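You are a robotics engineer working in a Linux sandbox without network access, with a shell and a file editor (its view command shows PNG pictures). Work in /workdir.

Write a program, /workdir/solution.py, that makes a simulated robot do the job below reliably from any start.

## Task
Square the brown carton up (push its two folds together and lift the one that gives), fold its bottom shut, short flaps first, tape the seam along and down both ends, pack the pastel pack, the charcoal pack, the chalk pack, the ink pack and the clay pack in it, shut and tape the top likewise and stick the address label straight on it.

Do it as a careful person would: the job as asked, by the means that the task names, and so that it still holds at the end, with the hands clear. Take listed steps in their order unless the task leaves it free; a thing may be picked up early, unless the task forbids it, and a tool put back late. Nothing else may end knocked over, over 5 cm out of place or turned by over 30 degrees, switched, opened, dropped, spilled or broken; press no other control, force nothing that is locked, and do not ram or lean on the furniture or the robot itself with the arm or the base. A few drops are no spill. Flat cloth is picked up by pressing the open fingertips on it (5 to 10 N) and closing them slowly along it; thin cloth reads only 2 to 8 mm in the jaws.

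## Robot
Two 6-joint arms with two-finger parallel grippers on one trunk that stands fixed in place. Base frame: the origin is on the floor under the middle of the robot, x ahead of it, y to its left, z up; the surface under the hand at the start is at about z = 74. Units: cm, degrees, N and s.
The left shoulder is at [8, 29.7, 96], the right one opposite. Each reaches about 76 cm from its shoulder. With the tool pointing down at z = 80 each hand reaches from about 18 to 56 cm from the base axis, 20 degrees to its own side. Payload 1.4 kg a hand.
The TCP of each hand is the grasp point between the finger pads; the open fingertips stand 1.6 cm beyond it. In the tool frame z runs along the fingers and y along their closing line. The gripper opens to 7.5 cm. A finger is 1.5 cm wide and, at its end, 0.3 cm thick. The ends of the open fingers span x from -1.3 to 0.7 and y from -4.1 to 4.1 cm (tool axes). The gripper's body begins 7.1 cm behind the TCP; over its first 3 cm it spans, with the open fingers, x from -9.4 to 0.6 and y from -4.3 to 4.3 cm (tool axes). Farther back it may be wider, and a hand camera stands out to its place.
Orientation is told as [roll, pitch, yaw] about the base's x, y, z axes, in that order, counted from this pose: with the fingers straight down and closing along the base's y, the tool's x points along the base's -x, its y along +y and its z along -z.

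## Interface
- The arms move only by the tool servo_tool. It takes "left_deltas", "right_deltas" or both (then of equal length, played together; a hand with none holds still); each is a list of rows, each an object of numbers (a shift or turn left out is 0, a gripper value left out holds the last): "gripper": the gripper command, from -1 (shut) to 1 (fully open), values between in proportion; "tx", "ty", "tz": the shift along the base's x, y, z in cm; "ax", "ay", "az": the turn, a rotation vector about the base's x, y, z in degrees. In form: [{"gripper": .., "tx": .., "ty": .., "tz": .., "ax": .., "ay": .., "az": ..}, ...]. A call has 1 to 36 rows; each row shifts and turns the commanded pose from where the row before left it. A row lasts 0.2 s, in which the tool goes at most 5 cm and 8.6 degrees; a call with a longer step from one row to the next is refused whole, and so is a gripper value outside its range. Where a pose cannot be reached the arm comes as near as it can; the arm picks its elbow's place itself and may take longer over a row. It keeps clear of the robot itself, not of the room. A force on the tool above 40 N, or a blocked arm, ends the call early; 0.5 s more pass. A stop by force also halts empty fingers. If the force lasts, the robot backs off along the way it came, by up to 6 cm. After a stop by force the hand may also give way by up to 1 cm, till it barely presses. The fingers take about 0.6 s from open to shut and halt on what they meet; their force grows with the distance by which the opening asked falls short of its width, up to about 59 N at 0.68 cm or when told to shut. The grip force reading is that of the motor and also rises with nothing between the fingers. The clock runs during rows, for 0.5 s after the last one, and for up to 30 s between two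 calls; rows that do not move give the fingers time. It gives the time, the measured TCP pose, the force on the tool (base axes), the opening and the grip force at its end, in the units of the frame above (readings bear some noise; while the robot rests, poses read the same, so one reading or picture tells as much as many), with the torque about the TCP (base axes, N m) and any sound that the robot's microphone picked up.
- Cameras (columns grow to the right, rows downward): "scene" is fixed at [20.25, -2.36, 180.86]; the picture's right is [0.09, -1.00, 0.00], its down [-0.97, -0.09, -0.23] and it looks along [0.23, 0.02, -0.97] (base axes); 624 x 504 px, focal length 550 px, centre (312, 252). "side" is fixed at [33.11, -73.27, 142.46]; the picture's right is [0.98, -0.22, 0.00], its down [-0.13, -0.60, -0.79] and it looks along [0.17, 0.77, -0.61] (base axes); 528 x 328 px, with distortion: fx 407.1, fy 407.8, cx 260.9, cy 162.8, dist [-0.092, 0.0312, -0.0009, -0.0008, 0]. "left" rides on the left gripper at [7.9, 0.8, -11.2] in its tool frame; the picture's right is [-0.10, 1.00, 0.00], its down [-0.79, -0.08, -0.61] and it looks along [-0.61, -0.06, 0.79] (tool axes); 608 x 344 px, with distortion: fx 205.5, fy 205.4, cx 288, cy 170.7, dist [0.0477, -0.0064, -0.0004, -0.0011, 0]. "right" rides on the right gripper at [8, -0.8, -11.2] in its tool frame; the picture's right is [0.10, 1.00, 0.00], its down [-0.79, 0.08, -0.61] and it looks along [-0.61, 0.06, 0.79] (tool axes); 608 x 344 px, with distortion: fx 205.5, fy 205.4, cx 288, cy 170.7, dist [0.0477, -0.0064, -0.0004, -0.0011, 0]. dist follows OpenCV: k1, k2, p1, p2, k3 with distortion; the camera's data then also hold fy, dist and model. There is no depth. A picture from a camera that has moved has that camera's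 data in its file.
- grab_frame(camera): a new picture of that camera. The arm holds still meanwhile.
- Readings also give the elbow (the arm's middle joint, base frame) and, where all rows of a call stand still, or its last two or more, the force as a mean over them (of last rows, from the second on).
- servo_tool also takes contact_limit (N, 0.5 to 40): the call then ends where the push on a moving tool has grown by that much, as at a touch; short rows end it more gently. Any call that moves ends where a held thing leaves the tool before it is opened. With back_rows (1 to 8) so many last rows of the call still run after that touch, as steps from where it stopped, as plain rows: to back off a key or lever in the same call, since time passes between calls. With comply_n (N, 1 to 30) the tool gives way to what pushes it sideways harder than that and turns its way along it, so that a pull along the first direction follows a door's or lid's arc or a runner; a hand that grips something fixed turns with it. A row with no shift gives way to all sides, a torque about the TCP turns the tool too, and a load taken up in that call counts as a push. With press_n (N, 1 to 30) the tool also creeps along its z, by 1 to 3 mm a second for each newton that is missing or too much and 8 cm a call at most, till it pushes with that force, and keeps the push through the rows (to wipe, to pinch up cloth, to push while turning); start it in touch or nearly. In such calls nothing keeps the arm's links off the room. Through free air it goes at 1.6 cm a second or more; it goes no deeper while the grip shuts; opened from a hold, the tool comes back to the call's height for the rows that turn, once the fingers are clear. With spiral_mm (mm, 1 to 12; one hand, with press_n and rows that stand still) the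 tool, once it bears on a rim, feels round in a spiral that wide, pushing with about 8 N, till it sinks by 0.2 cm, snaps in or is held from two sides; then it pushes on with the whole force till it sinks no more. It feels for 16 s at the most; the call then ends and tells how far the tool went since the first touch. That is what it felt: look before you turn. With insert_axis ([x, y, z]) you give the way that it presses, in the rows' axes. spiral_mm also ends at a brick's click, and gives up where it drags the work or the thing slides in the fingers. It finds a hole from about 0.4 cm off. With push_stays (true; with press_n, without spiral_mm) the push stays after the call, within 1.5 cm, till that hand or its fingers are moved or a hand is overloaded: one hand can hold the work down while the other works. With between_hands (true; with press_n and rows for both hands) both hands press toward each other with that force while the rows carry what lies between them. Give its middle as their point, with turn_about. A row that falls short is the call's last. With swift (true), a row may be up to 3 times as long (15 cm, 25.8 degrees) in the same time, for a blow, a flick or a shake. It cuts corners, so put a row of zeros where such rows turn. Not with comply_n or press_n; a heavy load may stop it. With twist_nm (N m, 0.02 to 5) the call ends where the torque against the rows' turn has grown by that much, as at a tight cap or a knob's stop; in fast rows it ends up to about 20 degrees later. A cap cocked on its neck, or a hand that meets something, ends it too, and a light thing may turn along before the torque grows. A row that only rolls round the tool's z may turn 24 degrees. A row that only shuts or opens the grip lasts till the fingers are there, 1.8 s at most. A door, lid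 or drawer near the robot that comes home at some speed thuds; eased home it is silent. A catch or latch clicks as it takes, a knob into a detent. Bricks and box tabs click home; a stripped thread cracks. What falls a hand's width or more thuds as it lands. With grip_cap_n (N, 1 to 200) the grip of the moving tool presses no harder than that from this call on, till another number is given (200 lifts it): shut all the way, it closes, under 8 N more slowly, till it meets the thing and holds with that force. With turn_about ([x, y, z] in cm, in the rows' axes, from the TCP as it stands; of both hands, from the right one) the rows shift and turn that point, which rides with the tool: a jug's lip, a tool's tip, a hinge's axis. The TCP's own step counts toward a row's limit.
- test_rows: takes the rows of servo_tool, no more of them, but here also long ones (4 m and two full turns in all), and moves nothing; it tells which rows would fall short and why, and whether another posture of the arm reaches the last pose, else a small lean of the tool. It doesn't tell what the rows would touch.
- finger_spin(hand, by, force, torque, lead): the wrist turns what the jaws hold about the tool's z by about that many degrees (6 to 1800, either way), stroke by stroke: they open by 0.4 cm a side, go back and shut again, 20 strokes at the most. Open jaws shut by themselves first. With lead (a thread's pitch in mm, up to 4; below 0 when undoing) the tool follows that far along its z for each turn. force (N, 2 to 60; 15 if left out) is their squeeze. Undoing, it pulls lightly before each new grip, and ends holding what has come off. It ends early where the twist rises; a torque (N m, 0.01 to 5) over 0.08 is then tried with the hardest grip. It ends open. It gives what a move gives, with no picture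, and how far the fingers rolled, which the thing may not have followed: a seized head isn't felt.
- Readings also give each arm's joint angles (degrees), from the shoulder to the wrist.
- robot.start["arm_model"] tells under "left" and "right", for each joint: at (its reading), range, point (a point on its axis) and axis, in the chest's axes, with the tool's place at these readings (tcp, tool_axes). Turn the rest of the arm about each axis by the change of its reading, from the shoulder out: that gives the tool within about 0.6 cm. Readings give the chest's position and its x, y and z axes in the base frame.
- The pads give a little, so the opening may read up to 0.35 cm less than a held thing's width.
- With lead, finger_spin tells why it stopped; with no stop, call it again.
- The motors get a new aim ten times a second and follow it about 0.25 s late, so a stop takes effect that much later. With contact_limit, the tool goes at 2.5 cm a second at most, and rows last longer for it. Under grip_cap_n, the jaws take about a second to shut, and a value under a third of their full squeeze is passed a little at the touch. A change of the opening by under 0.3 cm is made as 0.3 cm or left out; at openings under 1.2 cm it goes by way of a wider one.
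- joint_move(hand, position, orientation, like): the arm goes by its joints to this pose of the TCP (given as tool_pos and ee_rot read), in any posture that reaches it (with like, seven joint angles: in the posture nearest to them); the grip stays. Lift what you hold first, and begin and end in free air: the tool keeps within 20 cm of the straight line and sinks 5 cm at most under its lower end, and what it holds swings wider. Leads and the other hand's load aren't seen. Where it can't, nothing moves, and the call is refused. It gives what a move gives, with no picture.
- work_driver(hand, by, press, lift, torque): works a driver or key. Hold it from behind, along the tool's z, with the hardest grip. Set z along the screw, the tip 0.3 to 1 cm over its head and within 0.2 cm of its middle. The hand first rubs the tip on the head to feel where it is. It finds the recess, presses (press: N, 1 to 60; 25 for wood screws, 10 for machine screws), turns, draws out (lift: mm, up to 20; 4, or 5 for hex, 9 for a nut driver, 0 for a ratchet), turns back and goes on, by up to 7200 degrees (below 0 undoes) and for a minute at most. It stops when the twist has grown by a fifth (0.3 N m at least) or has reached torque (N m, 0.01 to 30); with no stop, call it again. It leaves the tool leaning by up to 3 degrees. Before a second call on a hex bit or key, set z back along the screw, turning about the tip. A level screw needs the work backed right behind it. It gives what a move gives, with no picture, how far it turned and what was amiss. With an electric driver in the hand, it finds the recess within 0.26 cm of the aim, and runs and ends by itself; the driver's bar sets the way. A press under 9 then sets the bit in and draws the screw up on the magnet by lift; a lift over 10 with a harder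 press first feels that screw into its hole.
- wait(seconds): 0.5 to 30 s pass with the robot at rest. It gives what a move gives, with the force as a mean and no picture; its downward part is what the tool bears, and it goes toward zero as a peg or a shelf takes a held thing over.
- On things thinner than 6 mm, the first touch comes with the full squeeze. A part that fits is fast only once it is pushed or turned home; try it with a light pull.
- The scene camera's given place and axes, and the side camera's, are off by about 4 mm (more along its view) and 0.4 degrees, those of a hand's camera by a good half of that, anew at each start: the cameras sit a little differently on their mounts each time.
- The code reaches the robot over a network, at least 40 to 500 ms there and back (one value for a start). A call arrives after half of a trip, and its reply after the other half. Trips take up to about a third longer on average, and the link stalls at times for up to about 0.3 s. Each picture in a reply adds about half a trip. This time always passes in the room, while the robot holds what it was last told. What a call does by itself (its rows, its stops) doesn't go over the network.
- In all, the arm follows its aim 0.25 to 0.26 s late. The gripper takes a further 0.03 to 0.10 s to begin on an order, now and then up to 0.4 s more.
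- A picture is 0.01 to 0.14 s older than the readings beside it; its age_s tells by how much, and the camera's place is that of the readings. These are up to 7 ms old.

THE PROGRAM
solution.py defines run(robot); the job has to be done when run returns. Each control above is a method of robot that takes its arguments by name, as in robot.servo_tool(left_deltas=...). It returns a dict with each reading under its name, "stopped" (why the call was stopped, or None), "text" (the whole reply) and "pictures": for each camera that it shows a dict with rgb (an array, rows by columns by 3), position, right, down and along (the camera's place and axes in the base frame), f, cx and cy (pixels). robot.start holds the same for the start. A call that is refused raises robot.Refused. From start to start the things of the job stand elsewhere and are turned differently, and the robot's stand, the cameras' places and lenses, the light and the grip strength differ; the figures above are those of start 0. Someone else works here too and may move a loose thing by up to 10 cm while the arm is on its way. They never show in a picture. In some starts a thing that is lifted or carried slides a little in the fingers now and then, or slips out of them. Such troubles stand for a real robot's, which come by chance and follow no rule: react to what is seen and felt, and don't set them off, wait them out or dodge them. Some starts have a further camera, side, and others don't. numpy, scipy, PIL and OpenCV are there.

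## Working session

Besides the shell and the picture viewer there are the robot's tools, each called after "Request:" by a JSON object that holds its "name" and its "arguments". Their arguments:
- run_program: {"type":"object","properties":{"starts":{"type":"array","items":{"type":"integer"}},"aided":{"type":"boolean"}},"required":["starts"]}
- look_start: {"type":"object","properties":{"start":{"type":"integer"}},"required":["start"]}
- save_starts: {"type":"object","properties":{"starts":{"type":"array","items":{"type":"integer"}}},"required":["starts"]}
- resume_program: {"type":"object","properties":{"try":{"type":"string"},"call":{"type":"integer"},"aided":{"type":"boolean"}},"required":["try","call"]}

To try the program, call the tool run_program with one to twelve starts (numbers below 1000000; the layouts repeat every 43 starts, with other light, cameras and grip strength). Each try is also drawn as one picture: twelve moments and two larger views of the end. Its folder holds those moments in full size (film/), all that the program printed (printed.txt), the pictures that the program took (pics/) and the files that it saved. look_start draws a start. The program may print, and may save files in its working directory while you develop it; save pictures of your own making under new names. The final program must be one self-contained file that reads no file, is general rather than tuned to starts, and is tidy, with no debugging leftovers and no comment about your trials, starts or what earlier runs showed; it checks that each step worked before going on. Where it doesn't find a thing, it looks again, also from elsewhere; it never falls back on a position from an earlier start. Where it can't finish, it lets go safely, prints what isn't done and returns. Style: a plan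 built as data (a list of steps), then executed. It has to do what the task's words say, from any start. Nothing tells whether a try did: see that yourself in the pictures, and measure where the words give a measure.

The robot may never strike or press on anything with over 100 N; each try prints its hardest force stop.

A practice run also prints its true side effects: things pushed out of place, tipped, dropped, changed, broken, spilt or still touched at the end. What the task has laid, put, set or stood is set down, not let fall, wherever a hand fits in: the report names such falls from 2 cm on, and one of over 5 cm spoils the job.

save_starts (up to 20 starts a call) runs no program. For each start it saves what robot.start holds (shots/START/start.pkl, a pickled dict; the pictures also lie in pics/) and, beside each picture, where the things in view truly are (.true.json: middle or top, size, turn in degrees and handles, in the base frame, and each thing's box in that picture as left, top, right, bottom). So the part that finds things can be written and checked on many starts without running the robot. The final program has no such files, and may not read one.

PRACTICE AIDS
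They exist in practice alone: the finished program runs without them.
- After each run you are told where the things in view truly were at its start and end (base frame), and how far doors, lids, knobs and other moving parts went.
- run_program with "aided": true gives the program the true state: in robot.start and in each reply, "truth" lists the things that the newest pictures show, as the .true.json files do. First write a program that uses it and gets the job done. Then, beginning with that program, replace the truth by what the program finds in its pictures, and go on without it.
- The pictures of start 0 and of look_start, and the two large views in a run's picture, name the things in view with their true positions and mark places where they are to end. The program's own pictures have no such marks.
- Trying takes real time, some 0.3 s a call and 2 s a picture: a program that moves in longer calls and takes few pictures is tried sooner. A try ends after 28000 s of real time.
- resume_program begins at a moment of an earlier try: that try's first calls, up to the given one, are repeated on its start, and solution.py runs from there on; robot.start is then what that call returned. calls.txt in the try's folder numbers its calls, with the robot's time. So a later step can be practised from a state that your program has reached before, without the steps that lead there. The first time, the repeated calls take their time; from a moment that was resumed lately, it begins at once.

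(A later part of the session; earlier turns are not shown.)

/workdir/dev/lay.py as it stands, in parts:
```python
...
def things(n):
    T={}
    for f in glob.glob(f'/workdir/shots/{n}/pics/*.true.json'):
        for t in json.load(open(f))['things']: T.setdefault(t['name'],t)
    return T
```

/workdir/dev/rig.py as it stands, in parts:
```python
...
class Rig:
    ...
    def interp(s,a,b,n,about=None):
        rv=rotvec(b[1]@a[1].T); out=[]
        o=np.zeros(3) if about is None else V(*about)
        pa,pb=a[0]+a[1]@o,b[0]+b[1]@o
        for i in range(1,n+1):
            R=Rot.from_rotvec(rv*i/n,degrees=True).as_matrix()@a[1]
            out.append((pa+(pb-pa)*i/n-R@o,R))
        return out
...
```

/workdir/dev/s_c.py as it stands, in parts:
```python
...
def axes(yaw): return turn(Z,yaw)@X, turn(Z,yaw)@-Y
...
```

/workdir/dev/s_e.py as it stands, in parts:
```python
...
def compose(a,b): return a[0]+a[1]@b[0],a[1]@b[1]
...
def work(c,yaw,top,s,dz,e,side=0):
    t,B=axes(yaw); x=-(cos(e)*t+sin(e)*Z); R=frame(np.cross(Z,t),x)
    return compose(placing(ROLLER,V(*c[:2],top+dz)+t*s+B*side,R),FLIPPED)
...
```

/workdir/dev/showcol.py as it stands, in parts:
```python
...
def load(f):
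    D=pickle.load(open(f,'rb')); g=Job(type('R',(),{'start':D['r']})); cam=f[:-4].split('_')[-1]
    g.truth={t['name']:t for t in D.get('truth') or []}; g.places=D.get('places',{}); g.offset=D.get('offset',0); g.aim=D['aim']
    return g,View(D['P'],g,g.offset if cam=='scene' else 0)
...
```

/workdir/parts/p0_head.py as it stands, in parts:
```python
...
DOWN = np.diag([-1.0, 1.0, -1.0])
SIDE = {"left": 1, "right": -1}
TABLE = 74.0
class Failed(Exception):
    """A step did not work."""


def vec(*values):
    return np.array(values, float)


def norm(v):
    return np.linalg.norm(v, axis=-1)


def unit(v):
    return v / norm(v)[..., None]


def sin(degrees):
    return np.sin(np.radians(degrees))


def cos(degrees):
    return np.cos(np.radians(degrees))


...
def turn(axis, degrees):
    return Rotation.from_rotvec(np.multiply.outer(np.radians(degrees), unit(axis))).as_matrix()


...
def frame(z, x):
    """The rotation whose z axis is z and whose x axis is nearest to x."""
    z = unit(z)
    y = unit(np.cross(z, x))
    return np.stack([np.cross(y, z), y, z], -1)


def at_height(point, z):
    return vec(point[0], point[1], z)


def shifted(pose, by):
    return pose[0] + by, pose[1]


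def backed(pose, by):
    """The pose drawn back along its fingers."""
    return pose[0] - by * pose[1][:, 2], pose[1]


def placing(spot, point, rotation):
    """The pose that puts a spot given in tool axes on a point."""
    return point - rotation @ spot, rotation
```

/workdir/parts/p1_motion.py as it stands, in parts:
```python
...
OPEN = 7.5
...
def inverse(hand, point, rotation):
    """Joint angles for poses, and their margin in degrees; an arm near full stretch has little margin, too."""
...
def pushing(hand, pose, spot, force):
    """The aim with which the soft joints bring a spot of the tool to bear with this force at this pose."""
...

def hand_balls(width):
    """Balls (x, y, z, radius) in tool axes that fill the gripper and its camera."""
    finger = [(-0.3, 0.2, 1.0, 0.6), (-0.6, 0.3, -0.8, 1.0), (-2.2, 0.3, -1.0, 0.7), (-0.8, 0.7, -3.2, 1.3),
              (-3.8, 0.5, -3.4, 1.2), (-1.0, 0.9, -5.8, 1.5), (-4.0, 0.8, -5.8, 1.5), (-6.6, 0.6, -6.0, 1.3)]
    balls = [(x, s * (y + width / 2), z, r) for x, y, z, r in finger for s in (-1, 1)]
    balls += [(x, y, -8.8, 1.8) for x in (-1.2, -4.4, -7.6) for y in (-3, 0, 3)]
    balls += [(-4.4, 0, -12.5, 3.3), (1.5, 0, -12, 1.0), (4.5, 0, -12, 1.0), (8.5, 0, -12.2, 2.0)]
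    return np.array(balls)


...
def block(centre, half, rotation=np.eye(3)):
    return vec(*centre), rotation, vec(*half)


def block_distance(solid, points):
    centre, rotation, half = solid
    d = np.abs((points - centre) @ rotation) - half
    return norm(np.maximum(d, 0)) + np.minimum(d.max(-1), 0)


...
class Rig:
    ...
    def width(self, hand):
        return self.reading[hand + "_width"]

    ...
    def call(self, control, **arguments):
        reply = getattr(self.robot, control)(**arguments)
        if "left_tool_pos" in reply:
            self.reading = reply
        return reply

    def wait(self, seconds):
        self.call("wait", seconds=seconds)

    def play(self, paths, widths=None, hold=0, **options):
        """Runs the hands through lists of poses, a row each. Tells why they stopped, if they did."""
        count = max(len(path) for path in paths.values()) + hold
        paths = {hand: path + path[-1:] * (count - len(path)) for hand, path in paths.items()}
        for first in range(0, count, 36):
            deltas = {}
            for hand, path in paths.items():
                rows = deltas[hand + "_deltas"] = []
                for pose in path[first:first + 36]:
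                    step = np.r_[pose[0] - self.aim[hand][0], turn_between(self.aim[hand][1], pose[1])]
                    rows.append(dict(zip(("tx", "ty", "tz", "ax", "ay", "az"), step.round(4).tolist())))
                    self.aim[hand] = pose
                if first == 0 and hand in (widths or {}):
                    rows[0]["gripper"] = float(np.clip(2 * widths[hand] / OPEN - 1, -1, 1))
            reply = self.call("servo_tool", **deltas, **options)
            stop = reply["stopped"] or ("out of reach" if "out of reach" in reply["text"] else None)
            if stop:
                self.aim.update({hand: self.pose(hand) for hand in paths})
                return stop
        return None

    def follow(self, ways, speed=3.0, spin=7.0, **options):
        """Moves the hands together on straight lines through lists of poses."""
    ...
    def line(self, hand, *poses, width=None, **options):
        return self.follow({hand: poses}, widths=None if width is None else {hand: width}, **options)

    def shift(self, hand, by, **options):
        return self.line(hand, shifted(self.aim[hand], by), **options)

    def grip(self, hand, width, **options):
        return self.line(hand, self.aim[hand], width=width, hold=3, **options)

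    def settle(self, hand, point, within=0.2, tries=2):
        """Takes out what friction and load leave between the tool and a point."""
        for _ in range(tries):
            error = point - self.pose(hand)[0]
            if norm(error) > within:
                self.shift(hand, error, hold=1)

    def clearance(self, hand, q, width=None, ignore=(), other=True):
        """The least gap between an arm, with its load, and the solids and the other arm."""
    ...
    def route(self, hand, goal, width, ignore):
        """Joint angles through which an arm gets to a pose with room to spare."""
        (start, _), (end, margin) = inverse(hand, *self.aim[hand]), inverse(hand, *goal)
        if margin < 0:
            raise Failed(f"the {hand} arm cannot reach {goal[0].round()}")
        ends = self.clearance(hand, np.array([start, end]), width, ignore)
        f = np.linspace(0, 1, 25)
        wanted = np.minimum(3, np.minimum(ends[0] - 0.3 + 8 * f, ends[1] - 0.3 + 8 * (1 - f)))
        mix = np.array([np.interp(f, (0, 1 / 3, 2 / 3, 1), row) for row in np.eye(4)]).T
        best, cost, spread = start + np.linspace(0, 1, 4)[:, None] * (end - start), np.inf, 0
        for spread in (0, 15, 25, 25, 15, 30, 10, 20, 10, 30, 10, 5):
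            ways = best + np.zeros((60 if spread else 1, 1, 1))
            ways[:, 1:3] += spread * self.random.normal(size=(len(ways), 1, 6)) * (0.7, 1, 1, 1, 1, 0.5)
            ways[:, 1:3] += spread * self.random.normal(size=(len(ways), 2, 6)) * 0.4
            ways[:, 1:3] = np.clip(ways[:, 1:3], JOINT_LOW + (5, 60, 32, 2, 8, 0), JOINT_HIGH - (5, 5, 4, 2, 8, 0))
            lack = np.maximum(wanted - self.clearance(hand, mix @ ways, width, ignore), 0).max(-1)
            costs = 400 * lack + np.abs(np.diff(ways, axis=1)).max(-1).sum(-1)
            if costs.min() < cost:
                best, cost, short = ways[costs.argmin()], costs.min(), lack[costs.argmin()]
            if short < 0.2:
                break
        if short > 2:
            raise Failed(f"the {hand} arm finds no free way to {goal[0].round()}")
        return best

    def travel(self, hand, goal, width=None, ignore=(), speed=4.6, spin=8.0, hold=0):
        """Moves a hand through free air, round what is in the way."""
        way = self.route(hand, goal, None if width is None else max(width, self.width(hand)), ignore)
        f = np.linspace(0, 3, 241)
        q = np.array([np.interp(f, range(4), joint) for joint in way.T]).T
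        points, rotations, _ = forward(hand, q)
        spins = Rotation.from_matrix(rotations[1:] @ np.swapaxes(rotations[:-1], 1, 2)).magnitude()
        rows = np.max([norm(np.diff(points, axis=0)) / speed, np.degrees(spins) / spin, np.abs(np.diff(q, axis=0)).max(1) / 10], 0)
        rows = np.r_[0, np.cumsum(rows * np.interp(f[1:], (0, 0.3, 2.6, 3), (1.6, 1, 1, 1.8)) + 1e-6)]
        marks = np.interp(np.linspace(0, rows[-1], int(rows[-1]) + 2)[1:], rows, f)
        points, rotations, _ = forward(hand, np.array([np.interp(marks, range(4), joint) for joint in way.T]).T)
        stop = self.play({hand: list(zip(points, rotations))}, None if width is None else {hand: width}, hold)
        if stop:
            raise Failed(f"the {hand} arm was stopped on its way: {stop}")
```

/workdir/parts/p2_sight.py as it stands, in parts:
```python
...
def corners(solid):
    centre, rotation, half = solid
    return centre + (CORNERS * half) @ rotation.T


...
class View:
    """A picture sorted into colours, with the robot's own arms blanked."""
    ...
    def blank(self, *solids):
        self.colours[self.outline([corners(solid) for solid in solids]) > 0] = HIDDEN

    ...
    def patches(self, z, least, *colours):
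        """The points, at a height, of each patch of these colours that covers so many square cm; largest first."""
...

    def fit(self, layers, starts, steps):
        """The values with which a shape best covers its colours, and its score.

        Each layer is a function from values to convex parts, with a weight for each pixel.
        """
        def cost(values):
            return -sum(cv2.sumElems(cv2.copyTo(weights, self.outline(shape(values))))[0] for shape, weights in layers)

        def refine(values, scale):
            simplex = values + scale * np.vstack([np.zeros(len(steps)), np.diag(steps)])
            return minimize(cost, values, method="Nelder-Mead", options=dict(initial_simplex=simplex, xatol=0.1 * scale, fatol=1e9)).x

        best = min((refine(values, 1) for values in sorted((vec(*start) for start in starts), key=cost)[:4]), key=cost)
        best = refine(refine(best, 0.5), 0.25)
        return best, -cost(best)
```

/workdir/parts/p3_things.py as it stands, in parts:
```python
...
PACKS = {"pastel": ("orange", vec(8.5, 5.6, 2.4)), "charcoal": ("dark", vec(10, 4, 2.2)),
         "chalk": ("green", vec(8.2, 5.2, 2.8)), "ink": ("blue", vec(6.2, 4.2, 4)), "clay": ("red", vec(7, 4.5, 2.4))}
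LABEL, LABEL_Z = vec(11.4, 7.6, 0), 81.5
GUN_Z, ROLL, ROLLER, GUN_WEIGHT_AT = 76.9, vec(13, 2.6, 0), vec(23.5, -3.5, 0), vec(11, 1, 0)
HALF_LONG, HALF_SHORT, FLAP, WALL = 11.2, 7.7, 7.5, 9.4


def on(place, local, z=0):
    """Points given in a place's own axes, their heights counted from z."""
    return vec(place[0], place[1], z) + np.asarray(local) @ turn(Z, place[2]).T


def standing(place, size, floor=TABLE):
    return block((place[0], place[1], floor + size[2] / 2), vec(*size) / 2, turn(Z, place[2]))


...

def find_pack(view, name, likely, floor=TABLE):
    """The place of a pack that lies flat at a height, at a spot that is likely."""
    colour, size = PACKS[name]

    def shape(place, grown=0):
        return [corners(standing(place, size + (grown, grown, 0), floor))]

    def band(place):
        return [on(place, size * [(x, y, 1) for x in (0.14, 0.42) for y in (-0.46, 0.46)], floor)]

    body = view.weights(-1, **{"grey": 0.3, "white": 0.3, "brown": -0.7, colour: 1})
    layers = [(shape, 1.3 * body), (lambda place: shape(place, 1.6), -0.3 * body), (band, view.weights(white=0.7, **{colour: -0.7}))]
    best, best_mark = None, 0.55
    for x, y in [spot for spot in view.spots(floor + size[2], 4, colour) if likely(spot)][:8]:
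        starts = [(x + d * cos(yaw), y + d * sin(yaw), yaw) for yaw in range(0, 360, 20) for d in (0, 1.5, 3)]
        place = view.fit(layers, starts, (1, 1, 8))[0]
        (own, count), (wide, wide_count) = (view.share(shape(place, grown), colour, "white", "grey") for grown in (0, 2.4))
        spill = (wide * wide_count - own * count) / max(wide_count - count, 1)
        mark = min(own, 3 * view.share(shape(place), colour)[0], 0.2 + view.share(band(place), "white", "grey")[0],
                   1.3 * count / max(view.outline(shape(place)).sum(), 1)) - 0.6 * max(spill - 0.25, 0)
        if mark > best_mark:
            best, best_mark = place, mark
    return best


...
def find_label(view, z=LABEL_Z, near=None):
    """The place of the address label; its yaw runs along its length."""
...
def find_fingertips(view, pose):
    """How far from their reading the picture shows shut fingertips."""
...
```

```bash
cd /workdir; python3 - <<'E'
import re
def sub(f,a,b,n=1):
    s=open(f).read(); assert s.count(a)>=1,(f,a); open(f,'w').write(s.replace(a,b) if n==0 else s.replace(a,b,n))
sub('parts/p0_head.py','''    """A step did not work."""
''','''    """A step did not work. It may name an earlier step from which the work has to be done again."""

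    def __init__(self, words, redo=None):
        super().__init__(words)
        self.redo = redo
''')
sub('parts/p0_head.py','''def placing(spot''','''def compose(outer, inner):
    return outer[0] + outer[1] @ inner[0], outer[1] @ inner[1]


def placing(spot''')
sub('parts/p1_motion.py','''def hand_balls(width)''','''def bearing(hand, spot, point, rotation, force):
    """The aim with which a spot of the tool bears on a point with this force."""
    return pushing(hand, placing(spot, point, rotation), spot, force)


def hand_balls(width)''')
sub('parts/p1_motion.py','''    def play(self, paths, widths=None, hold=0, **options):
        """Runs the hands through lists of poses, a row each. Tells why they stopped, if they did."""''','''    def play(self, paths, widths=None, hold=0, may_stop=False, **options):
        """Runs the hands through lists of poses, a row each. Where they may stop, it tells why they did."""''')
sub('parts/p1_motion.py','''                self.aim.update({hand: self.pose(hand) for hand in paths})
                return stop
''','''                self.aim.update({hand: self.pose(hand) for hand in paths})
                if may_stop:
                    return stop
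                raise Failed(f"the move was stopped: {stop}")
''')
sub('parts/p1_motion.py','''        return self.line(hand, self.aim[hand], width=width, hold=3, **options)''','''        if self.line(hand, self.aim[hand], width=width, hold=3, may_stop=True, **options):
            self.wait(0.5)''')
sub('parts/p1_motion.py','''        stop = self.play({hand: list(zip(points, rotations))}, None if width is None else {hand: width}, hold)
        if stop:
            raise Failed(f"the {hand} arm was stopped on its way: {stop}")
''','''        self.play({hand: list(zip(points, rotations))}, None if width is None else {hand: width}, hold)
''')
sub('parts/p2_sight.py','''    def fit(self, layers, starts, steps):
        """The values with which a shape best covers its colours, and its score.

        Each layer is a function from values to convex parts, with a weight for each pixel.
        """
        def cost(values):
            return -sum(cv2.sumElems(cv2.copyTo(weights, self.outline(shape(values))))[0] for shape, weights in layers)
''','''    def fit(self, layers, starts, steps, doubt=lambda values: 0):
        """The values with which a shape best covers its colours.

        Each layer is a function from values to convex parts, with a weight for each pixel.
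        """
        def cost(values):
            return doubt(values) - sum(cv2.sumElems(cv2.copyTo(weights, self.outline(shape(values))))[0] for shape, weights in layers)
''')
sub('parts/p2_sight.py','''        best = refine(refine(best, 0.5), 0.25)
        return best, -cost(best)''','''        return refine(refine(best, 0.5), 0.25)''')
s=open('parts/p3_things.py').read()
s=re.sub(r'(view\.fit\(.*\))\[0\]\n',r'\1\n',s)
s=s.replace('''    return best



def find_room''','''    return best


def find_room''')
s=s.replace('''def find_pack(view''','''def axes(place):
    """The ways along the carton to its left end, and across it away from the robot."""
    return turn(Z, place[2]) @ X, turn(Z, place[2]) @ -Y


def tube_shape(place):
    """The walls of the squared carton that lies on a short side; a fourth value is the angle at its corners."""
    along, across = axes(place)
    foot = [at_height(place, TABLE) + side * HALF_SHORT * along for side in (-1, 1)]
    ring = foot + [point + 2 * HALF_LONG * (sin(place[3]) * Z + cos(place[3]) * along) for point in foot[::-1]]
    return [np.array([point + end * across for point in (ring[i - 1], ring[i]) for end in (-12.4, 12.4)]) for i in range(4)]


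def carton_shape(place, crease, short, long):
    """The standing carton with its flaps folded by these angles; a fourth value is the angle at its corners."""
    a, b = turn(Z, place[2] + (90 - place[3]) / 2) @ X * HALF_LONG, turn(Z, place[2] + (90 + place[3]) / 2) @ X * HALF_SHORT
    parts, floor = [], []
    for out, edge, angle in ((a, b, short), (-a, b, short), (b, a, long), (-b, a, long)):
        rim = at_height(place, crease + 0.2) + out + np.array([edge, -edge])
        inward = -unit(out - edge * (out @ edge) / (edge @ edge))
        floor.append(rim - (crease + 0.2 - TABLE) * Z)
        parts += [np.vstack([rim, floor[-1]]), np.vstack([rim, rim + FLAP * (cos(angle) * Z + sin(angle) * inward)])]
    return parts + [np.vstack(floor)] * (crease == UPRIGHT)


def find_brown(view, shape, near, slack=4):
    """The place and corner angle with which a shape of the carton fits the picture."""
    weights = view.weights(brown=1, orange=0.5, mat=-1)
    expected, scale = np.r_[near[:3], 90], vec(1, 1, 4, slack)
    far = [middle(patch) for patch in view.patches(TABLE + 10, 80, "brown", "orange") if norm(middle(patch) - near[:2]) < 25]
    for starts in ([expected + (x, y, yaw, 0) for x in (-2, 0, 2) for y in (-2, 0, 2) for yaw in (-10, 0, 10)],
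                   [(x, y, near[2] + yaw, 90) for x, y in far[:2] for yaw in range(-90, 90, 15)]):
        if starts:
            place = view.fit([(shape, weights)], starts, (1, 1, 4, 4), lambda values: 4 * np.abs((values - expected) / scale).sum())
            bare, count = view.share(shape(place), "mat")
            brown = view.share(shape(place), "brown", "orange")[0]
            if bare < 0.06 and brown > 0.55 and count > 0.35 * view.outline(shape(place)).sum():
                return place
    return None


def find_pack(view''')
s=s.replace('''HALF_LONG, HALF_SHORT, FLAP, WALL = 11.2, 7.7, 7.5, 9.4
''','''HALF_LONG, HALF_SHORT, FLAP = 11.2, 7.7, 7.5
BOTTOM_UP, UPRIGHT, LID = 91.3, 84.3, 0.55  # the heights of the upper short flaps' creases, and of the shut lid over them
''')
s=s.rstrip()+'\n'
open('parts/p3_things.py','w').write(s)
E
cat > parts/p4_job.py <<'E'


# ---------------------------------------------------------------- looking round

TIP = vec(0, 0, 1.6)
PARKED = {"left": (vec(11, 11, 99), turn(Z, -80) @ DOWN), "right": (vec(11, -47, 99), turn(Z, -80) @ DOWN)}
LOOKOUTS = [(vec(x, y, 99), turn(Z, yaw) @ turn(Y, -12) @ DOWN) for x, y, yaw in ((30, 30, 0), (36, 18, -30), (22, 24, 20))]
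MIRROR = np.diag([1.0, -1.0, 1.0])


def leaning(towards, lean, roll=0):
    """Tool axes with the fingers leant from straight down towards a heading; unrolled, the camera is underneath."""
    return turn(Z, towards) @ turn(Y, -lean) @ DOWN @ turn(Z, roll)


def margin(hand, *poses):
    return inverse(hand, np.array([pose[0] for pose in poses]), np.array([pose[1] for pose in poses]))[1].min()


def footprint(place, size, z=TABLE + 1):
    """Points that cover a thing's outline at a height."""
    return on(place, [(x * size[0], y * size[1], 0) for x in np.linspace(-0.5, 0.5, 5) for y in (-0.5, 0, 0.5)], z)


class Job(Rig):
    """The robot with what it knows of the things."""

    def __init__(self, robot):
        super().__init__(robot)
        self.offset, self.front, self.work, self.places = np.zeros(3), None, None, {}
        self.crease, self.flaps = BOTTOM_UP, (0, 0)
        self.solids["wall"] = block((50, 47, 110), (90, 5, 60))
        self.solids["things"] = block((60, 0, TABLE), (45, 70, 8))

    def view(self, camera="scene"):
        picture = self.call("grab_frame", camera=camera)["pictures"][camera]
        return View(picture, self, self.offset if camera == "scene" else 0)

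    def views(self, name):
        """Looks at a thing: first as the arms are, then with them out of the way, then from elsewhere."""
        yield self.view()
        self.park(*[hand for hand in SIDE if not len(self.load[hand])])
        yield self.view()
        if "side" in self.robot.start["pictures"]:
            yield self.view("side")
        hand = "right" if name in ("gun", "label") else "left"
        for point, rotation in LOOKOUTS if not len(self.load[hand]) else ():
            self.travel(hand, (point, rotation) if hand == "left" else (MIRROR @ point, MIRROR @ rotation @ MIRROR), hold=2)
            yield self.view(hand)

    def park(self, *hands):
        for hand in hands:
            if norm(self.aim[hand][0] - PARKED[hand][0]) > 3:
                self.travel(hand, PARKED[hand])

    def room(self, hand, poses, width=0, ignore=()):
        """The least joint margin and the least gap of an arm at these poses."""
        q, margins = inverse(hand, np.array([pose[0] for pose in poses]), np.array([pose[1] for pose in poses]))
        return margins.min(), self.clearance(hand, q, width, ignore, other=False).min() if margins.min() > 0 else 0

    def gap(self, points, *ignore):
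        return min(block_distance(solid, points).min() for name, solid in self.solids.items() if not name.startswith(("table", *ignore)))

    def note(self, name, place):
        """Keeps a thing's place, and its bulk as something to keep clear of."""
        self.places[name] = place
        if name in PACKS:
            self.solids[name] = standing(place, PACKS[name][1])
        elif name == "flat":
            self.solids["carton"] = standing(place, (37.5, 25, 1.2))
        elif name == "tube":
            self.solids["carton"] = standing(place, (16.5, 25, 22.8))
        elif name == "carton":
            self.solids["carton"] = standing(place, (22.8, 15.8, self.crease + LID - TABLE + FLAP * cos(min(self.flaps))))
        elif name == "label":
            self.solids["feeder"] = standing((*on(place, (2.6, 0, 0))[:2], place[2]), (12, 12, LABEL_Z - TABLE))
        elif name == "gun":
            self.solids["gun handle"] = standing((*on(place, (1, 0, 0))[:2], place[2]), (14, 2.4, 4.5))
            self.solids["gun roll"] = standing((*on(place, ROLL)[:2], place[2]), (10, 10, 5.8))
            self.solids["gun nose"] = standing((*on(place, (21, -2, 0))[:2], place[2]), (7.5, 5.5, 5.8))

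    def forget(self, name):
        self.solids = {key: solid for key, solid in self.solids.items() if not key.startswith(name)}

    def on_table(self, spot):
        return self.front < spot[0] < self.front + 55 and -25 < spot[1] < 55 and all(
            block_distance(self.solids[name], at_height(spot, TABLE + 2)) > -1 for name in ("wall", "board", "carton") if name in self.solids)

    def seek(self, view, name):
        """Looks for a thing in one picture, and notes it. Tells whether it was seen."""
        if name in PACKS:
            view.blank(*[(centre, rotation, half + 0.8) for key, (centre, rotation, half) in self.solids.items() if key.startswith(("feeder", "gun"))])
            place = find_pack(view, name, self.on_table)
        elif name == "tube":
            place = find_brown(view, tube_shape, self.places[name], 0.5)
        elif name == "carton":
            place = find_brown(view, lambda values: carton_shape(values, self.crease, *self.flaps), self.places[name])
        elif name == "label":
            place = find_label(view)
        else:
            place = {"flat": find_flat, "gun": find_gun}[name](view, self.places.get(name))
        dbg(self, "seek", name, place)
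        if place is not None:
            self.note(name, place)
        return place is not None

    def find(self, name):
        if not any(self.seek(view, name) for view in self.views(name)):
            raise Failed(f"the {name} is nowhere to be seen")
        return self.places[name]

    def moved(self, name, by=1.5):
        """Looks again as the arms are, and tells whether a thing is no longer where it was."""
        known = self.places[name]
        return self.seek(self.view(), name) and max(norm((self.places[name] - known)[:2]), abs(self.places[name][2] - known[2]) / 5) > by


def align_camera(job):
    """Shows the scene camera the fingertips of both hands, and takes out how far off it sees them."""
    shifts = []
    for x in (39, 45):
        for hand, side in SIDE.items():
            job.travel(hand, placing(TIP, vec(x, 7 * side, 85), leaning(-30 * side, 62, -90 * side)), width=0, hold=2)
        view = View(job.call("grab_frame", camera="scene")["pictures"]["scene"])
        shifts += [shift for hand in SIDE for shift in [find_fingertips(view, job.pose(hand))] if shift is not None]
    if shifts:
        job.offset = -np.mean(shifts, 0)
    dbg(job, "offset", job.offset, len(shifts))


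def choose_work_place(job):
    """The spot where the carton can turn freely, in good reach and with room for the gun's nose at its right end."""
    def cost(spot):
        outline = np.vstack([footprint((*spot, yaw), (22.8, 15.8)) for yaw in (90, 115, 145)])
        nose = on((*spot, TAPING_YAW), [(s, 0, 5) for s in (-15, -19)], TABLE)
        return (norm((spot - (40, 0)) * (1, 0.7)) + 4 * max(0, job.front + 12 - spot[0]) + 4 * max(0, 36 - spot[0])
                + 4 * max(0, 2 - job.gap(outline, "carton", "mount", "gun", *PACKS)) + 2 * max(0, 2 - job.gap(outline, "carton", "mount"))
                + 4 * max(0, 4 - job.gap(nose, "carton", "gun", *PACKS)))

    return min((vec(x, y) for x in range(33, 49) for y in range(-5, 9)), key=cost)


def survey(job):
    """Finds the room and all the things."""
    job.park(*SIDE)
    job.front, solids = find_room(job.view())
    job.solids.update(solids)
    align_camera(job)
    job.park(*SIDE)
    view = job.view()
    for name in [name for name in ("flat", "label", "gun", *PACKS) if not job.seek(view, name)]:
        job.find(name)
    job.forget("things")
    job.places["gun home"], job.work = job.places["gun"], choose_work_place(job)
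    dbg(job, "work", job.work, job.front)
E
cat > parts/p5_square.py <<'E'


# ---------------------------------------------------------------- squaring the carton and standing it up

JAWS = 3.5
FOLD_SPOTS = {"left": vec(-0.3, JAWS / 2, 1.6), "right": vec(-0.3, 0, 1.6)}
LYING_YAW, FOLDING_YAW, TAPING_YAW = 100, 105, 145


def fold_axes(hand, yaw, lean, pitch=0):
    return turn(Z, yaw - 90) @ turn(X, -lean * SIDE[hand]) @ turn(Y, -pitch) @ DOWN


def notch(angle):
    """Where a corner of this angle lies between the half open fingers."""
    return vec(-0.3, 0, 1.6 - JAWS / 2 * cos(angle / 2) / sin(angle / 2))


def beside_folds(place, aside, up):
    along, across = axes(place)
    middle = at_height(place, TABLE + up) + aside * across
    return {hand: placing(FOLD_SPOTS[hand], middle + 20 * side * along, fold_axes(hand, place[2], 15 * (side > 0)))
            for hand, side in SIDE.items()}


def reach_folds(job):
    """Sets the fingertips on the table beside the two folds. Tells how far from their middle they are."""
    def mark(aside):
        rooms = [job.room(hand, [pose, shifted(pose, 4 * Z)], JAWS * (hand == "left"), ("table", "carton"))
                 for hand, pose in beside_folds(job.places["flat"], aside, 0).items()]
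        return sum(min(joints, 10) / 3 + 2 * min(gap, 1.2) for joints, gap in rooms) - 0.15 * abs(aside)

    for _ in range(3):
        aside = max(np.arange(-3.5, 3.6, 0.5), key=mark)
        over = beside_folds(job.places["flat"], aside, 7)
        for hand in SIDE:
            job.travel(hand, over[hand], width=JAWS * (hand == "left"), hold=1)
        if not job.moved("flat"):
            break
    down = beside_folds(job.places["flat"], aside, -1.2)
    job.follow({hand: [shifted(down[hand], (over[hand][0] - job.pose(hand)[0]) * (1, 1, 0))] for hand in SIDE}, speed=1.2, hold=2)
    dbg(job, "touch", aside, mark(aside), [job.spot(hand, FOLD_SPOTS[hand]) for hand in SIDE])
    if max(job.spot(hand, FOLD_SPOTS[hand])[2] for hand in SIDE) > TABLE + 1.5:
        raise Failed("a fingertip found no room beside its fold")
    return aside


def buckle(job, height):
    """Pushes the folds together while lifting the left one. Tells whether it gave."""
    yaw, along = job.places["flat"][2], axes(job.places["flat"])[0]

    def tip(hand):
        return job.spot(hand, FOLD_SPOTS[hand])

    def squeeze(left, lean, force):
        push = force * unit(right - left)
        job.follow({"left": [bearing("left", FOLD_SPOTS["left"], left, fold_axes("left", yaw, lean), push)],
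                    "right": [bearing("right", FOLD_SPOTS["right"], right, fold_axes("right", yaw, 0), -push - Z)]}, speed=1, spin=3, hold=1)
        return norm(tip("left") - tip("right"))

    level = tip("left")[2] + height
    job.shift("left", Z)
    for _ in range(8):
        if level - tip("left")[2] > 0.07:
            job.shift("left", Z * min(level - tip("left")[2], 0.35), hold=1)
    right = at_height(tip("left") - 37.4 * along, tip("right")[2] + 0.1)
    dbg(job, "height", tip("left")[2] - level + height)
    job.line("right", bearing("right", FOLD_SPOTS["right"], right, fold_axes("right", yaw, 0), 3 * along - Z), speed=1, hold=1)
    gaps = [squeeze(tip("left"), 15, 7)]
    left, right = tip("left"), tip("right")
    lifted = left - 37 * (1 - cos(20)) * along + 37 * sin(20) * Z
    gaps.append(squeeze(lifted, 45, 8))
    for force in range(10, 25, 2):
        dbg(job, "gap", force, gaps[-1], "truth")
        if gaps[-1] < max(gaps) - 1:
            return True
        gaps.append(squeeze(lifted, 45, force))
    squeeze(lifted, 45, 7)
    squeeze(left + 0.3 * Z, 15, 5)
    squeeze(left + 0.5 * Z, 15, 0)
    job.follow({hand: [shifted(job.aim[hand], side * along + up * Z) for up in (0.3, 7)] for hand, side in SIDE.items()})
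    return False


def open_up(job, aside):
    """Opens the buckled carton while sliding it to the work place, and bends its creases so far that it stays square."""
    start, first = at_height(job.spot("right", FOLD_SPOTS["right"]), TABLE + 1), job.places["flat"][2]
    along, across = axes((0, 0, LYING_YAW))
    end = at_height(job.work, TABLE + 1) - 6 * along + aside * across
    pitch = np.clip(2 * (job.work[0] - 34), 0, 25)

    def wall(yaw, angle):
        return cos(angle) * axes((0, 0, yaw))[0] + sin(angle) * Z

    def left(foot, yaw, angle, seat, push=None, out=0):
        corner = foot + 15.3 * wall(yaw, 0) + (22.2 + out) * wall(yaw, angle) + 0.2 * Z
        force = min(12, 0.15 * norm(foot - corner) / sin(angle)) * unit(foot - corner) if push is None else push * wall(yaw, angle + 90)
        share = min(1, (angle - 35) / 45)
        force = force - seat * wall(yaw, angle)
        spot = (1 - share) * FOLD_SPOTS["left"] + share * notch(angle)
        return bearing("left", spot, corner, fold_axes("left", yaw, min(60, 90 - angle / 2), pitch * share), force), force

    def pusher(foot, yaw, lean, force):
        return bearing("right", FOLD_SPOTS["right"], foot, fold_axes("right", yaw, lean), force * wall(yaw, 0))

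    def cage(angle, back=0):
        corner = foot + 22.2 * wall(LYING_YAW, angle) + (0.2 + out / 2) * Z
        return backed(placing(notch(162 - 0.8 * angle) + 0.5 * Z, corner, fold_axes("right", LYING_YAW, 18 + 0.3 * angle, pitch)), back)

    for angle, share, lean in ((50, 0.2, 4), (65, 0.6, 15), (80, 1, 28)):
        foot, yaw = start + share * (end - start), first + share * (LYING_YAW - first)
        aim, force = left(foot, yaw, angle, 1)
        job.follow({"left": [aim], "right": [pusher(foot, yaw, lean, 1.5 - force @ wall(yaw, 0))]}, speed=1.5, spin=3)
        dbg(job, "opening", angle, "truth")
    foot = at_height(job.spot("right", FOLD_SPOTS["right"]), TABLE + 0.3)
    job.follow({"left": [left(foot, LYING_YAW, 86, 3, 1.5)[0]], "right": [pusher(foot, LYING_YAW, 30, 1.5)]})
    out = np.clip(norm(job.spot("left", notch(88)) - 0.2 * Z - foot - 15.3 * along) - 22.2, -1, 3)
    dbg(job, "upright", out, "truth")
    job.shift("right", 5 * Z - 6 * along, speed=2)
    job.line("right", cage(88, 7), width=JAWS)
    job.line("right", cage(88), speed=1.5)
    for angles, seat, push, rest in (((105, 122, 138), 3, 1.5, 20), ((120, 100, 84), 2, 0, 0.5)):
        job.follow({"left": [left(foot, LYING_YAW, angle, seat, push, out)[0] for angle in angles],
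                    "right": [cage(angle) for angle in angles]}, speed=2, spin=4)
        job.wait(rest)
        dbg(job, "bent", "truth")
    job.follow({hand: [backed(job.aim[hand], 5)] for hand in SIDE}, speed=1.5, hold=2)
    job.note("tube", vec(*(foot + HALF_SHORT * along - aside * across)[:2], LYING_YAW))


def square(job):
    for height in (0.3, 0.15, 0.5):
        job.find("flat")
        aside = reach_folds(job)
        if buckle(job, height):
            open_up(job, aside)
            job.find("tube")
            return
    raise Failed("neither fold gave")


def flap_pinch(centre, yaw, tipped, lead, depth=5):
    """The pose that holds the upper short flap of the lying carton when that is tipped up by an angle."""
    body = turn(Z, yaw) @ turn(Y, tipped)
    flap = body @ turn(Y, lead)
    return placing(TIP, centre + body @ vec(-4.7, 0.5, 11) - (FLAP - depth) * flap[:, 0], flap @ turn(Z, -32) @ frame(X, Y))


def stand_up(job):
    """Takes the carton by a bottom flap and stands it on its top flaps."""
    def entering(depth, lead, up):
        point, rotation = flap_pinch(centre, yaw, 0, 0, depth)
        return placing(TIP, point + rotation @ TIP + up * Z, turn(turn(Z, yaw) @ Y, lead) @ rotation)

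    job.park("right")
    for _ in range(3):
        place = job.places["tube"]
        centre, yaw = at_height(place, 85.3) + HALF_LONG * 2 * cos(place[3]) * axes(place)[0], place[2] - 90
        job.travel("left", entering(-3, 22, 2), width=OPEN, hold=1)
        if not job.moved("tube", 2.5):
            break
    job.line("left", entering(5, 14, 0.5), speed=1.5, hold=1)
    job.grip("left", 0)
    dbg(job, "pinched", job.width("left"), "truth")
    if not 0.1 < job.width("left") < 1:
        raise Failed("the fingers missed the flap")
    keys, path = [vec(0, yaw, *centre, 14)], []
    for tipped, towards, share in ((16, max(yaw, 0), 0), (45, 28, 0.6), (60, 52, 1), (72, 72, 1), (88, FOLDING_YAW, 1)):
        keys.append(vec(tipped, towards, *(centre[:2] + share * (job.work - centre[:2])), 77 + 12.5 * sin(tipped) + HALF_LONG * cos(tipped),
                        max(26 * sin(tipped) - 11 * cos(tipped), 6)))
        for key in np.linspace(*keys[-2:], int(np.abs(keys[-1] - keys[-2])[:2].max() / 4) + 2)[1:]:
            path.append(flap_pinch(key[2:5], key[1], key[0], key[5]))
    job.line("left", *path, hold=2)
    stood = at_height(job.work, 86.4)
    job.line("left", flap_pinch(stood + 0.2 * Z, FOLDING_YAW, 90, 8), flap_pinch(stood, FOLDING_YAW, 90, 0), speed=1, spin=3, hold=1)
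    job.grip("left", 3.75)
    job.line("left", flap_pinch(stood, FOLDING_YAW, 90, 0, -3), speed=2, hold=1)
    job.crease, job.flaps = BOTTOM_UP, (0, 0)
    job.note("carton", vec(*job.work, FOLDING_YAW))
    job.find("carton")
E
cat > parts/p6_flaps.py <<'E'


# ---------------------------------------------------------------- the flaps

FACE = vec(0.4, 0, 1.6)


def other(hand):
    return "right" if hand == "left" else "left"


def short_grip(job, depth):
    """The left hand's pose on the upright short flap at its end."""
    along, across = axes(job.places["carton"])
    rotation = frame(sin(28) * across - cos(28) * Z, -across)
    point = at_height(job.places["carton"], job.crease + 3) + HALF_LONG * along + 0.5 * across
    return backed(placing(TIP, point, rotation), (4.5 - depth) / cos(28))


def long_grip(job, depth):
    """The right hand's pose on the upright near long flap."""
    along, across = axes(job.places["carton"])
    rotation = frame(sin(38) * along - cos(38) * Z, -along)
    point = at_height(job.places["carton"], job.crease + 3.35) - 7 * along - HALF_SHORT * across
    return backed(placing(TIP, point, rotation), (4.5 - depth) / cos(38))


def hold_flap(job, hand, grip):
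    for _ in range(3):
        job.travel(hand, grip(job, -2), width=5, hold=1)
        if not job.moved("carton"):
            break
    job.line(hand, shifted(grip(job, 4.5), job.aim[hand][0] - job.pose(hand)[0]), speed=2, hold=1)
    job.settle(hand, grip(job, 4.5)[0], 0.3, 1)
    job.grip(hand, 0)
    dbg(job, "hold", hand, job.width(hand), "truth")
    if not 0.1 < job.width(hand) < 1:
        raise Failed("the fingers missed the flap")


def leave_flap(job, hand):
    job.grip(hand, 5)
    job.line(hand, backed(job.aim[hand], 8))


def fold_short(job, hand):
    """Bends the short flap at a hand's end far into the carton, while the other hand holds that still."""
    along, across = axes(job.places["carton"])
    end, anchor = along * SIDE[hand], other(hand)
    hinge = at_height(job.places["carton"], job.crease) + HALF_LONG * end
    rest, origin = job.aim[anchor], job.pose(anchor)[0]

    def flap(angle):
        return cos(angle) * Z - sin(angle) * end

    def contact(angle, radius=5.8, off=0, shift=0):
        lean = np.interp(angle, (0, 35, 80, 100, 130, 160), (4, 8, 40, 40, 28, 12))
        face = max(angle, 43 - lean)
        spot = vec(np.interp(angle, (45, 80), (-0.7, 0.4)), 0, 1.6)
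        point = hinge + shift + FLAP * flap(angle) - (FLAP - radius) * flap(face) - (0.2 + off) * flap(face + 90)
        return placing(spot, point, turn(along, -10) @ frame(-sin(lean) * end - cos(lean) * Z, end)), spot, flap(face + 90)

    def press(*steps):
        ways = {hand: [], anchor: []}
        for angle, force in steps:
            pose, spot, normal = contact(angle, radius, shift=drift + aside * across)
            ways[hand].append(pushing(hand, pose, spot, force * normal))
            ways[anchor].append(pushing(anchor, rest, 0 * Z, -0.7 * force * normal * (1, 1, 0)))
        job.follow(ways, speed=1.2, spin=5)

    job.travel(hand, contact(0, off=3)[0], width=0, hold=1)
    radius, aside, drift, force, goal = 5.8, 0, 0 * Z, 7, 30
    press((0, 0), (15, 3.5), (30, 6))
    for _ in range(22):
        drift = (job.pose(anchor)[0] - origin) * (1, 1, 0)
        arm = job.spot(hand, contact(goal)[1]) - hinge - drift
        angle = (np.degrees(np.arctan2(-arm @ end, arm[2])) + 40) % 360 - 38
        dbg(job, "short", hand, round(goal), round(angle), np.hypot(arm @ end, arm[2]), force, radius)
        if angle > 152:
            break
        force = np.clip(force + 0.12 * (goal + 8 - angle), 3, 12)
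        radius = np.clip(radius + 0.6 * (5.8 - np.hypot(arm @ end, arm[2])), 4.3, 7.3)
        aside, goal = np.clip(aside - 0.5 * arm @ across, -1.5, 1.5), min(angle + 8, 152)
        press((goal, force))
    job.wait(3)
    dbg(job, "bent", "truth")
    way = [contact(*step, shift=drift)[0] for step in ((130, 5.8, 0), (100, 5.8, 0), (80, 5.8, 4), (30, 5.8, 7))]
    job.follow({hand: way, anchor: [rest] * len(way)}, speed=2)
    if angle < 145:
        raise Failed(f"the {hand} short flap did not bend far enough")


def fold_shorts(job):
    job.find("carton")
    hold_flap(job, "left", short_grip)
    fold_short(job, "right")
    job.moved("carton")
    hold_flap(job, "right", long_grip)
    leave_flap(job, "left")
    job.moved("carton")
    fold_short(job, "left")
    leave_flap(job, "right")
    job.flaps = (90, 0)


def fold_longs(job):
    """Bends both long flaps flat at once, so that their pushes cancel. They spring half way back."""
    def flap(hand, angle):
        return cos(angle) * Z - sin(angle) * SIDE[hand] * across

    def hinge(hand, angle):
        return at_height(place, job.crease + 0.35) + SIDE[hand] * (HALF_SHORT * across + np.interp(angle, (30, 90), (0.5, 4)) * along)

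    def aim(hand, angle, force, off=0):
        end, normal = SIDE[hand] * along, flap(hand, angle + 90)
        rotation = turn(along, -np.interp(angle, (0, 90), (25, 5)) * (1 if hand == "left" else -0.3)) @ frame(-sin(46) * end - cos(46) * Z, end)
        point = hinge(hand, angle) + radii[hand] * flap(hand, angle) - (np.interp(angle, (0, 35), (1.3, 0.4)) + off) * normal
        return bearing(hand, FACE, point, rotation, force * normal)

    radii, forces, angles, goal = dict.fromkeys(SIDE, 5.9), dict.fromkeys(SIDE, 8), {}, 20
    job.find("carton")
    for _ in range(3):
        place = job.places["carton"]
        along, across = axes(place)
        for hand in SIDE:
            job.travel(hand, aim(hand, 0, 0, 2.5), width=0, hold=1)
        if not job.moved("carton"):
            break
    job.follow({hand: [aim(hand, 0, 0), aim(hand, 10, 4), aim(hand, 20, 7)] for hand in SIDE}, speed=1.2, spin=5)
    for _ in range(12):
        for hand in SIDE:
            arm = job.spot(hand, FACE) + 0.4 * flap(hand, goal + 90) - hinge(hand, goal)
            angles[hand] = np.degrees(np.arctan2(arm @ flap(hand, 90), arm[2]))
            radii[hand] = np.clip(radii[hand] + 0.6 * (5.9 - np.hypot(arm @ across, arm[2])), 4.4, 7.4)
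            forces[hand] = np.clip(forces[hand] + 0.12 * (goal + 6 - angles[hand]), 4, 13)
        dbg(job, "long", round(goal), vec(*angles.values()), vec(*forces.values()), "truth")
        if min(angles.values()) > 83 or goal >= 90:
            break
        goal = min(np.mean(list(angles.values())) + 8, 90)
        job.follow({hand: [aim(hand, goal, forces[hand])] for hand in SIDE}, speed=1.2, spin=5)
    bent = min(angles.values()) > 65
    if bent:
        job.follow({hand: [aim(hand, 90, 11)] for hand in SIDE}, speed=1.2)
        job.wait(5)
        dbg(job, "bent", "truth")
    job.follow({hand: [aim(hand, min(goal, 70), 0), aim(hand, min(goal, 45), 0, 0.5),
                       shifted(aim(hand, min(goal, 40), 0, 1), 3 * Z + 5 * side * along)] for hand, side in SIDE.items()}, speed=1.5, hold=2)
    if not bent:
        raise Failed("the long flaps jammed on the short ones")
    job.flaps = (90, 53)


# ---------------------------------------------------------------- moving the carton between two fingertips

PIVOT_Z = 82.6


def end_pose(hand, place, z, swing=0, off=0):
    """The pose with shut fingertips on the middle of an end wall."""
    end, facing = axes(place)[0] * SIDE[hand], axes((0, 0, min(place[2], 100 if hand == "right" else 180)))[0]
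    rotation = turn(facing, -swing) @ frame(-sin(42) * facing * SIDE[hand] - cos(42) * Z, facing * SIDE[hand]) @ turn(Z, -70 * SIDE[hand])
    return placing(TIP, at_height(place, z) + (11.7 + off) * end, rotation)


def carry_ends(job, steps, **options):
    """Takes the carton between the fingertips through steps of (place, height, swing, squeeze)."""
    job.follow({hand: [pushing(hand, end_pose(hand, place, z, swing), TIP, -force * side * axes(place)[0] + 0.45 * Z * (z > 88))
                       for place, z, swing, force in steps] for hand, side in SIDE.items()}, **{"speed": 1, "spin": 4, **options})


def take_ends(job, z, swing, force):
    for _ in range(3):
        for hand in SIDE:
            job.travel(hand, end_pose(hand, job.places["carton"], z, swing, 2.5), width=0, hold=1)
        if not job.moved("carton"):
            break
    place = job.places["carton"][:3]
    for hand in SIDE:
        job.settle(hand, end_pose(hand, place, z, swing, 2.5)[0], 0.25, 1)
    carry_ends(job, [(place, z, swing, 0), (place, z, swing, force)], hold=1)
    return place


def leave_ends(job, place, z, swing):
    job.follow({hand: [end_pose(hand, place, z, swing), end_pose(hand, place, z, swing, 3), shifted(end_pose(hand, place, z, swing, 5), 4 * Z)]
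                for hand in SIDE}, speed=1.5)
    job.note("carton", place)


def steer(job, yaw):
    """Slides and turns the carton to the work place."""
    goal, z = vec(*job.work, yaw), job.crease - 3.5
    for _ in range(3):
        error = job.find("carton")[:3] - goal
        if norm(error[:2]) < 2.5 and abs(error[2]) < 5:
            return
        place = take_ends(job, z, 15, 5)
        carry_ends(job, [(step, z, 15, 5) for step in np.linspace(place, goal, 6)[1:]], speed=1.2, hold=2)
        leave_ends(job, goal, z, 15)
    raise Failed("the carton would not turn")


def turn_over(job):
    """Lifts the carton by its ends, below its middle, so that its shut end swings down."""
    job.find("carton")
    place, goal = take_ends(job, PIVOT_Z, 20, 7), vec(*job.work, 90)
    carry_ends(job, [(step, PIVOT_Z, 20, 7) for step in np.linspace(place, goal, 4)[1:]] + [(goal, 90, 20, 7)])
    carry_ends(job, [(goal, 90, -20, 7)], spin=5, hold=3)
    carry_ends(job, [(goal, 90, 0, 7)], spin=5, hold=1)
    dbg(job, "hung", "truth")
    carry_ends(job, [(goal, PIVOT_Z - 0.3, 0, 7)], speed=0.8, hold=1)
    job.crease, job.flaps = UPRIGHT, (0, 0)
    leave_ends(job, goal, PIVOT_Z, 0)
    job.find("carton")
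E
git -C /workdir status 2>&1 | head -1
```

```text
bash: line 1195: git: command not found
```

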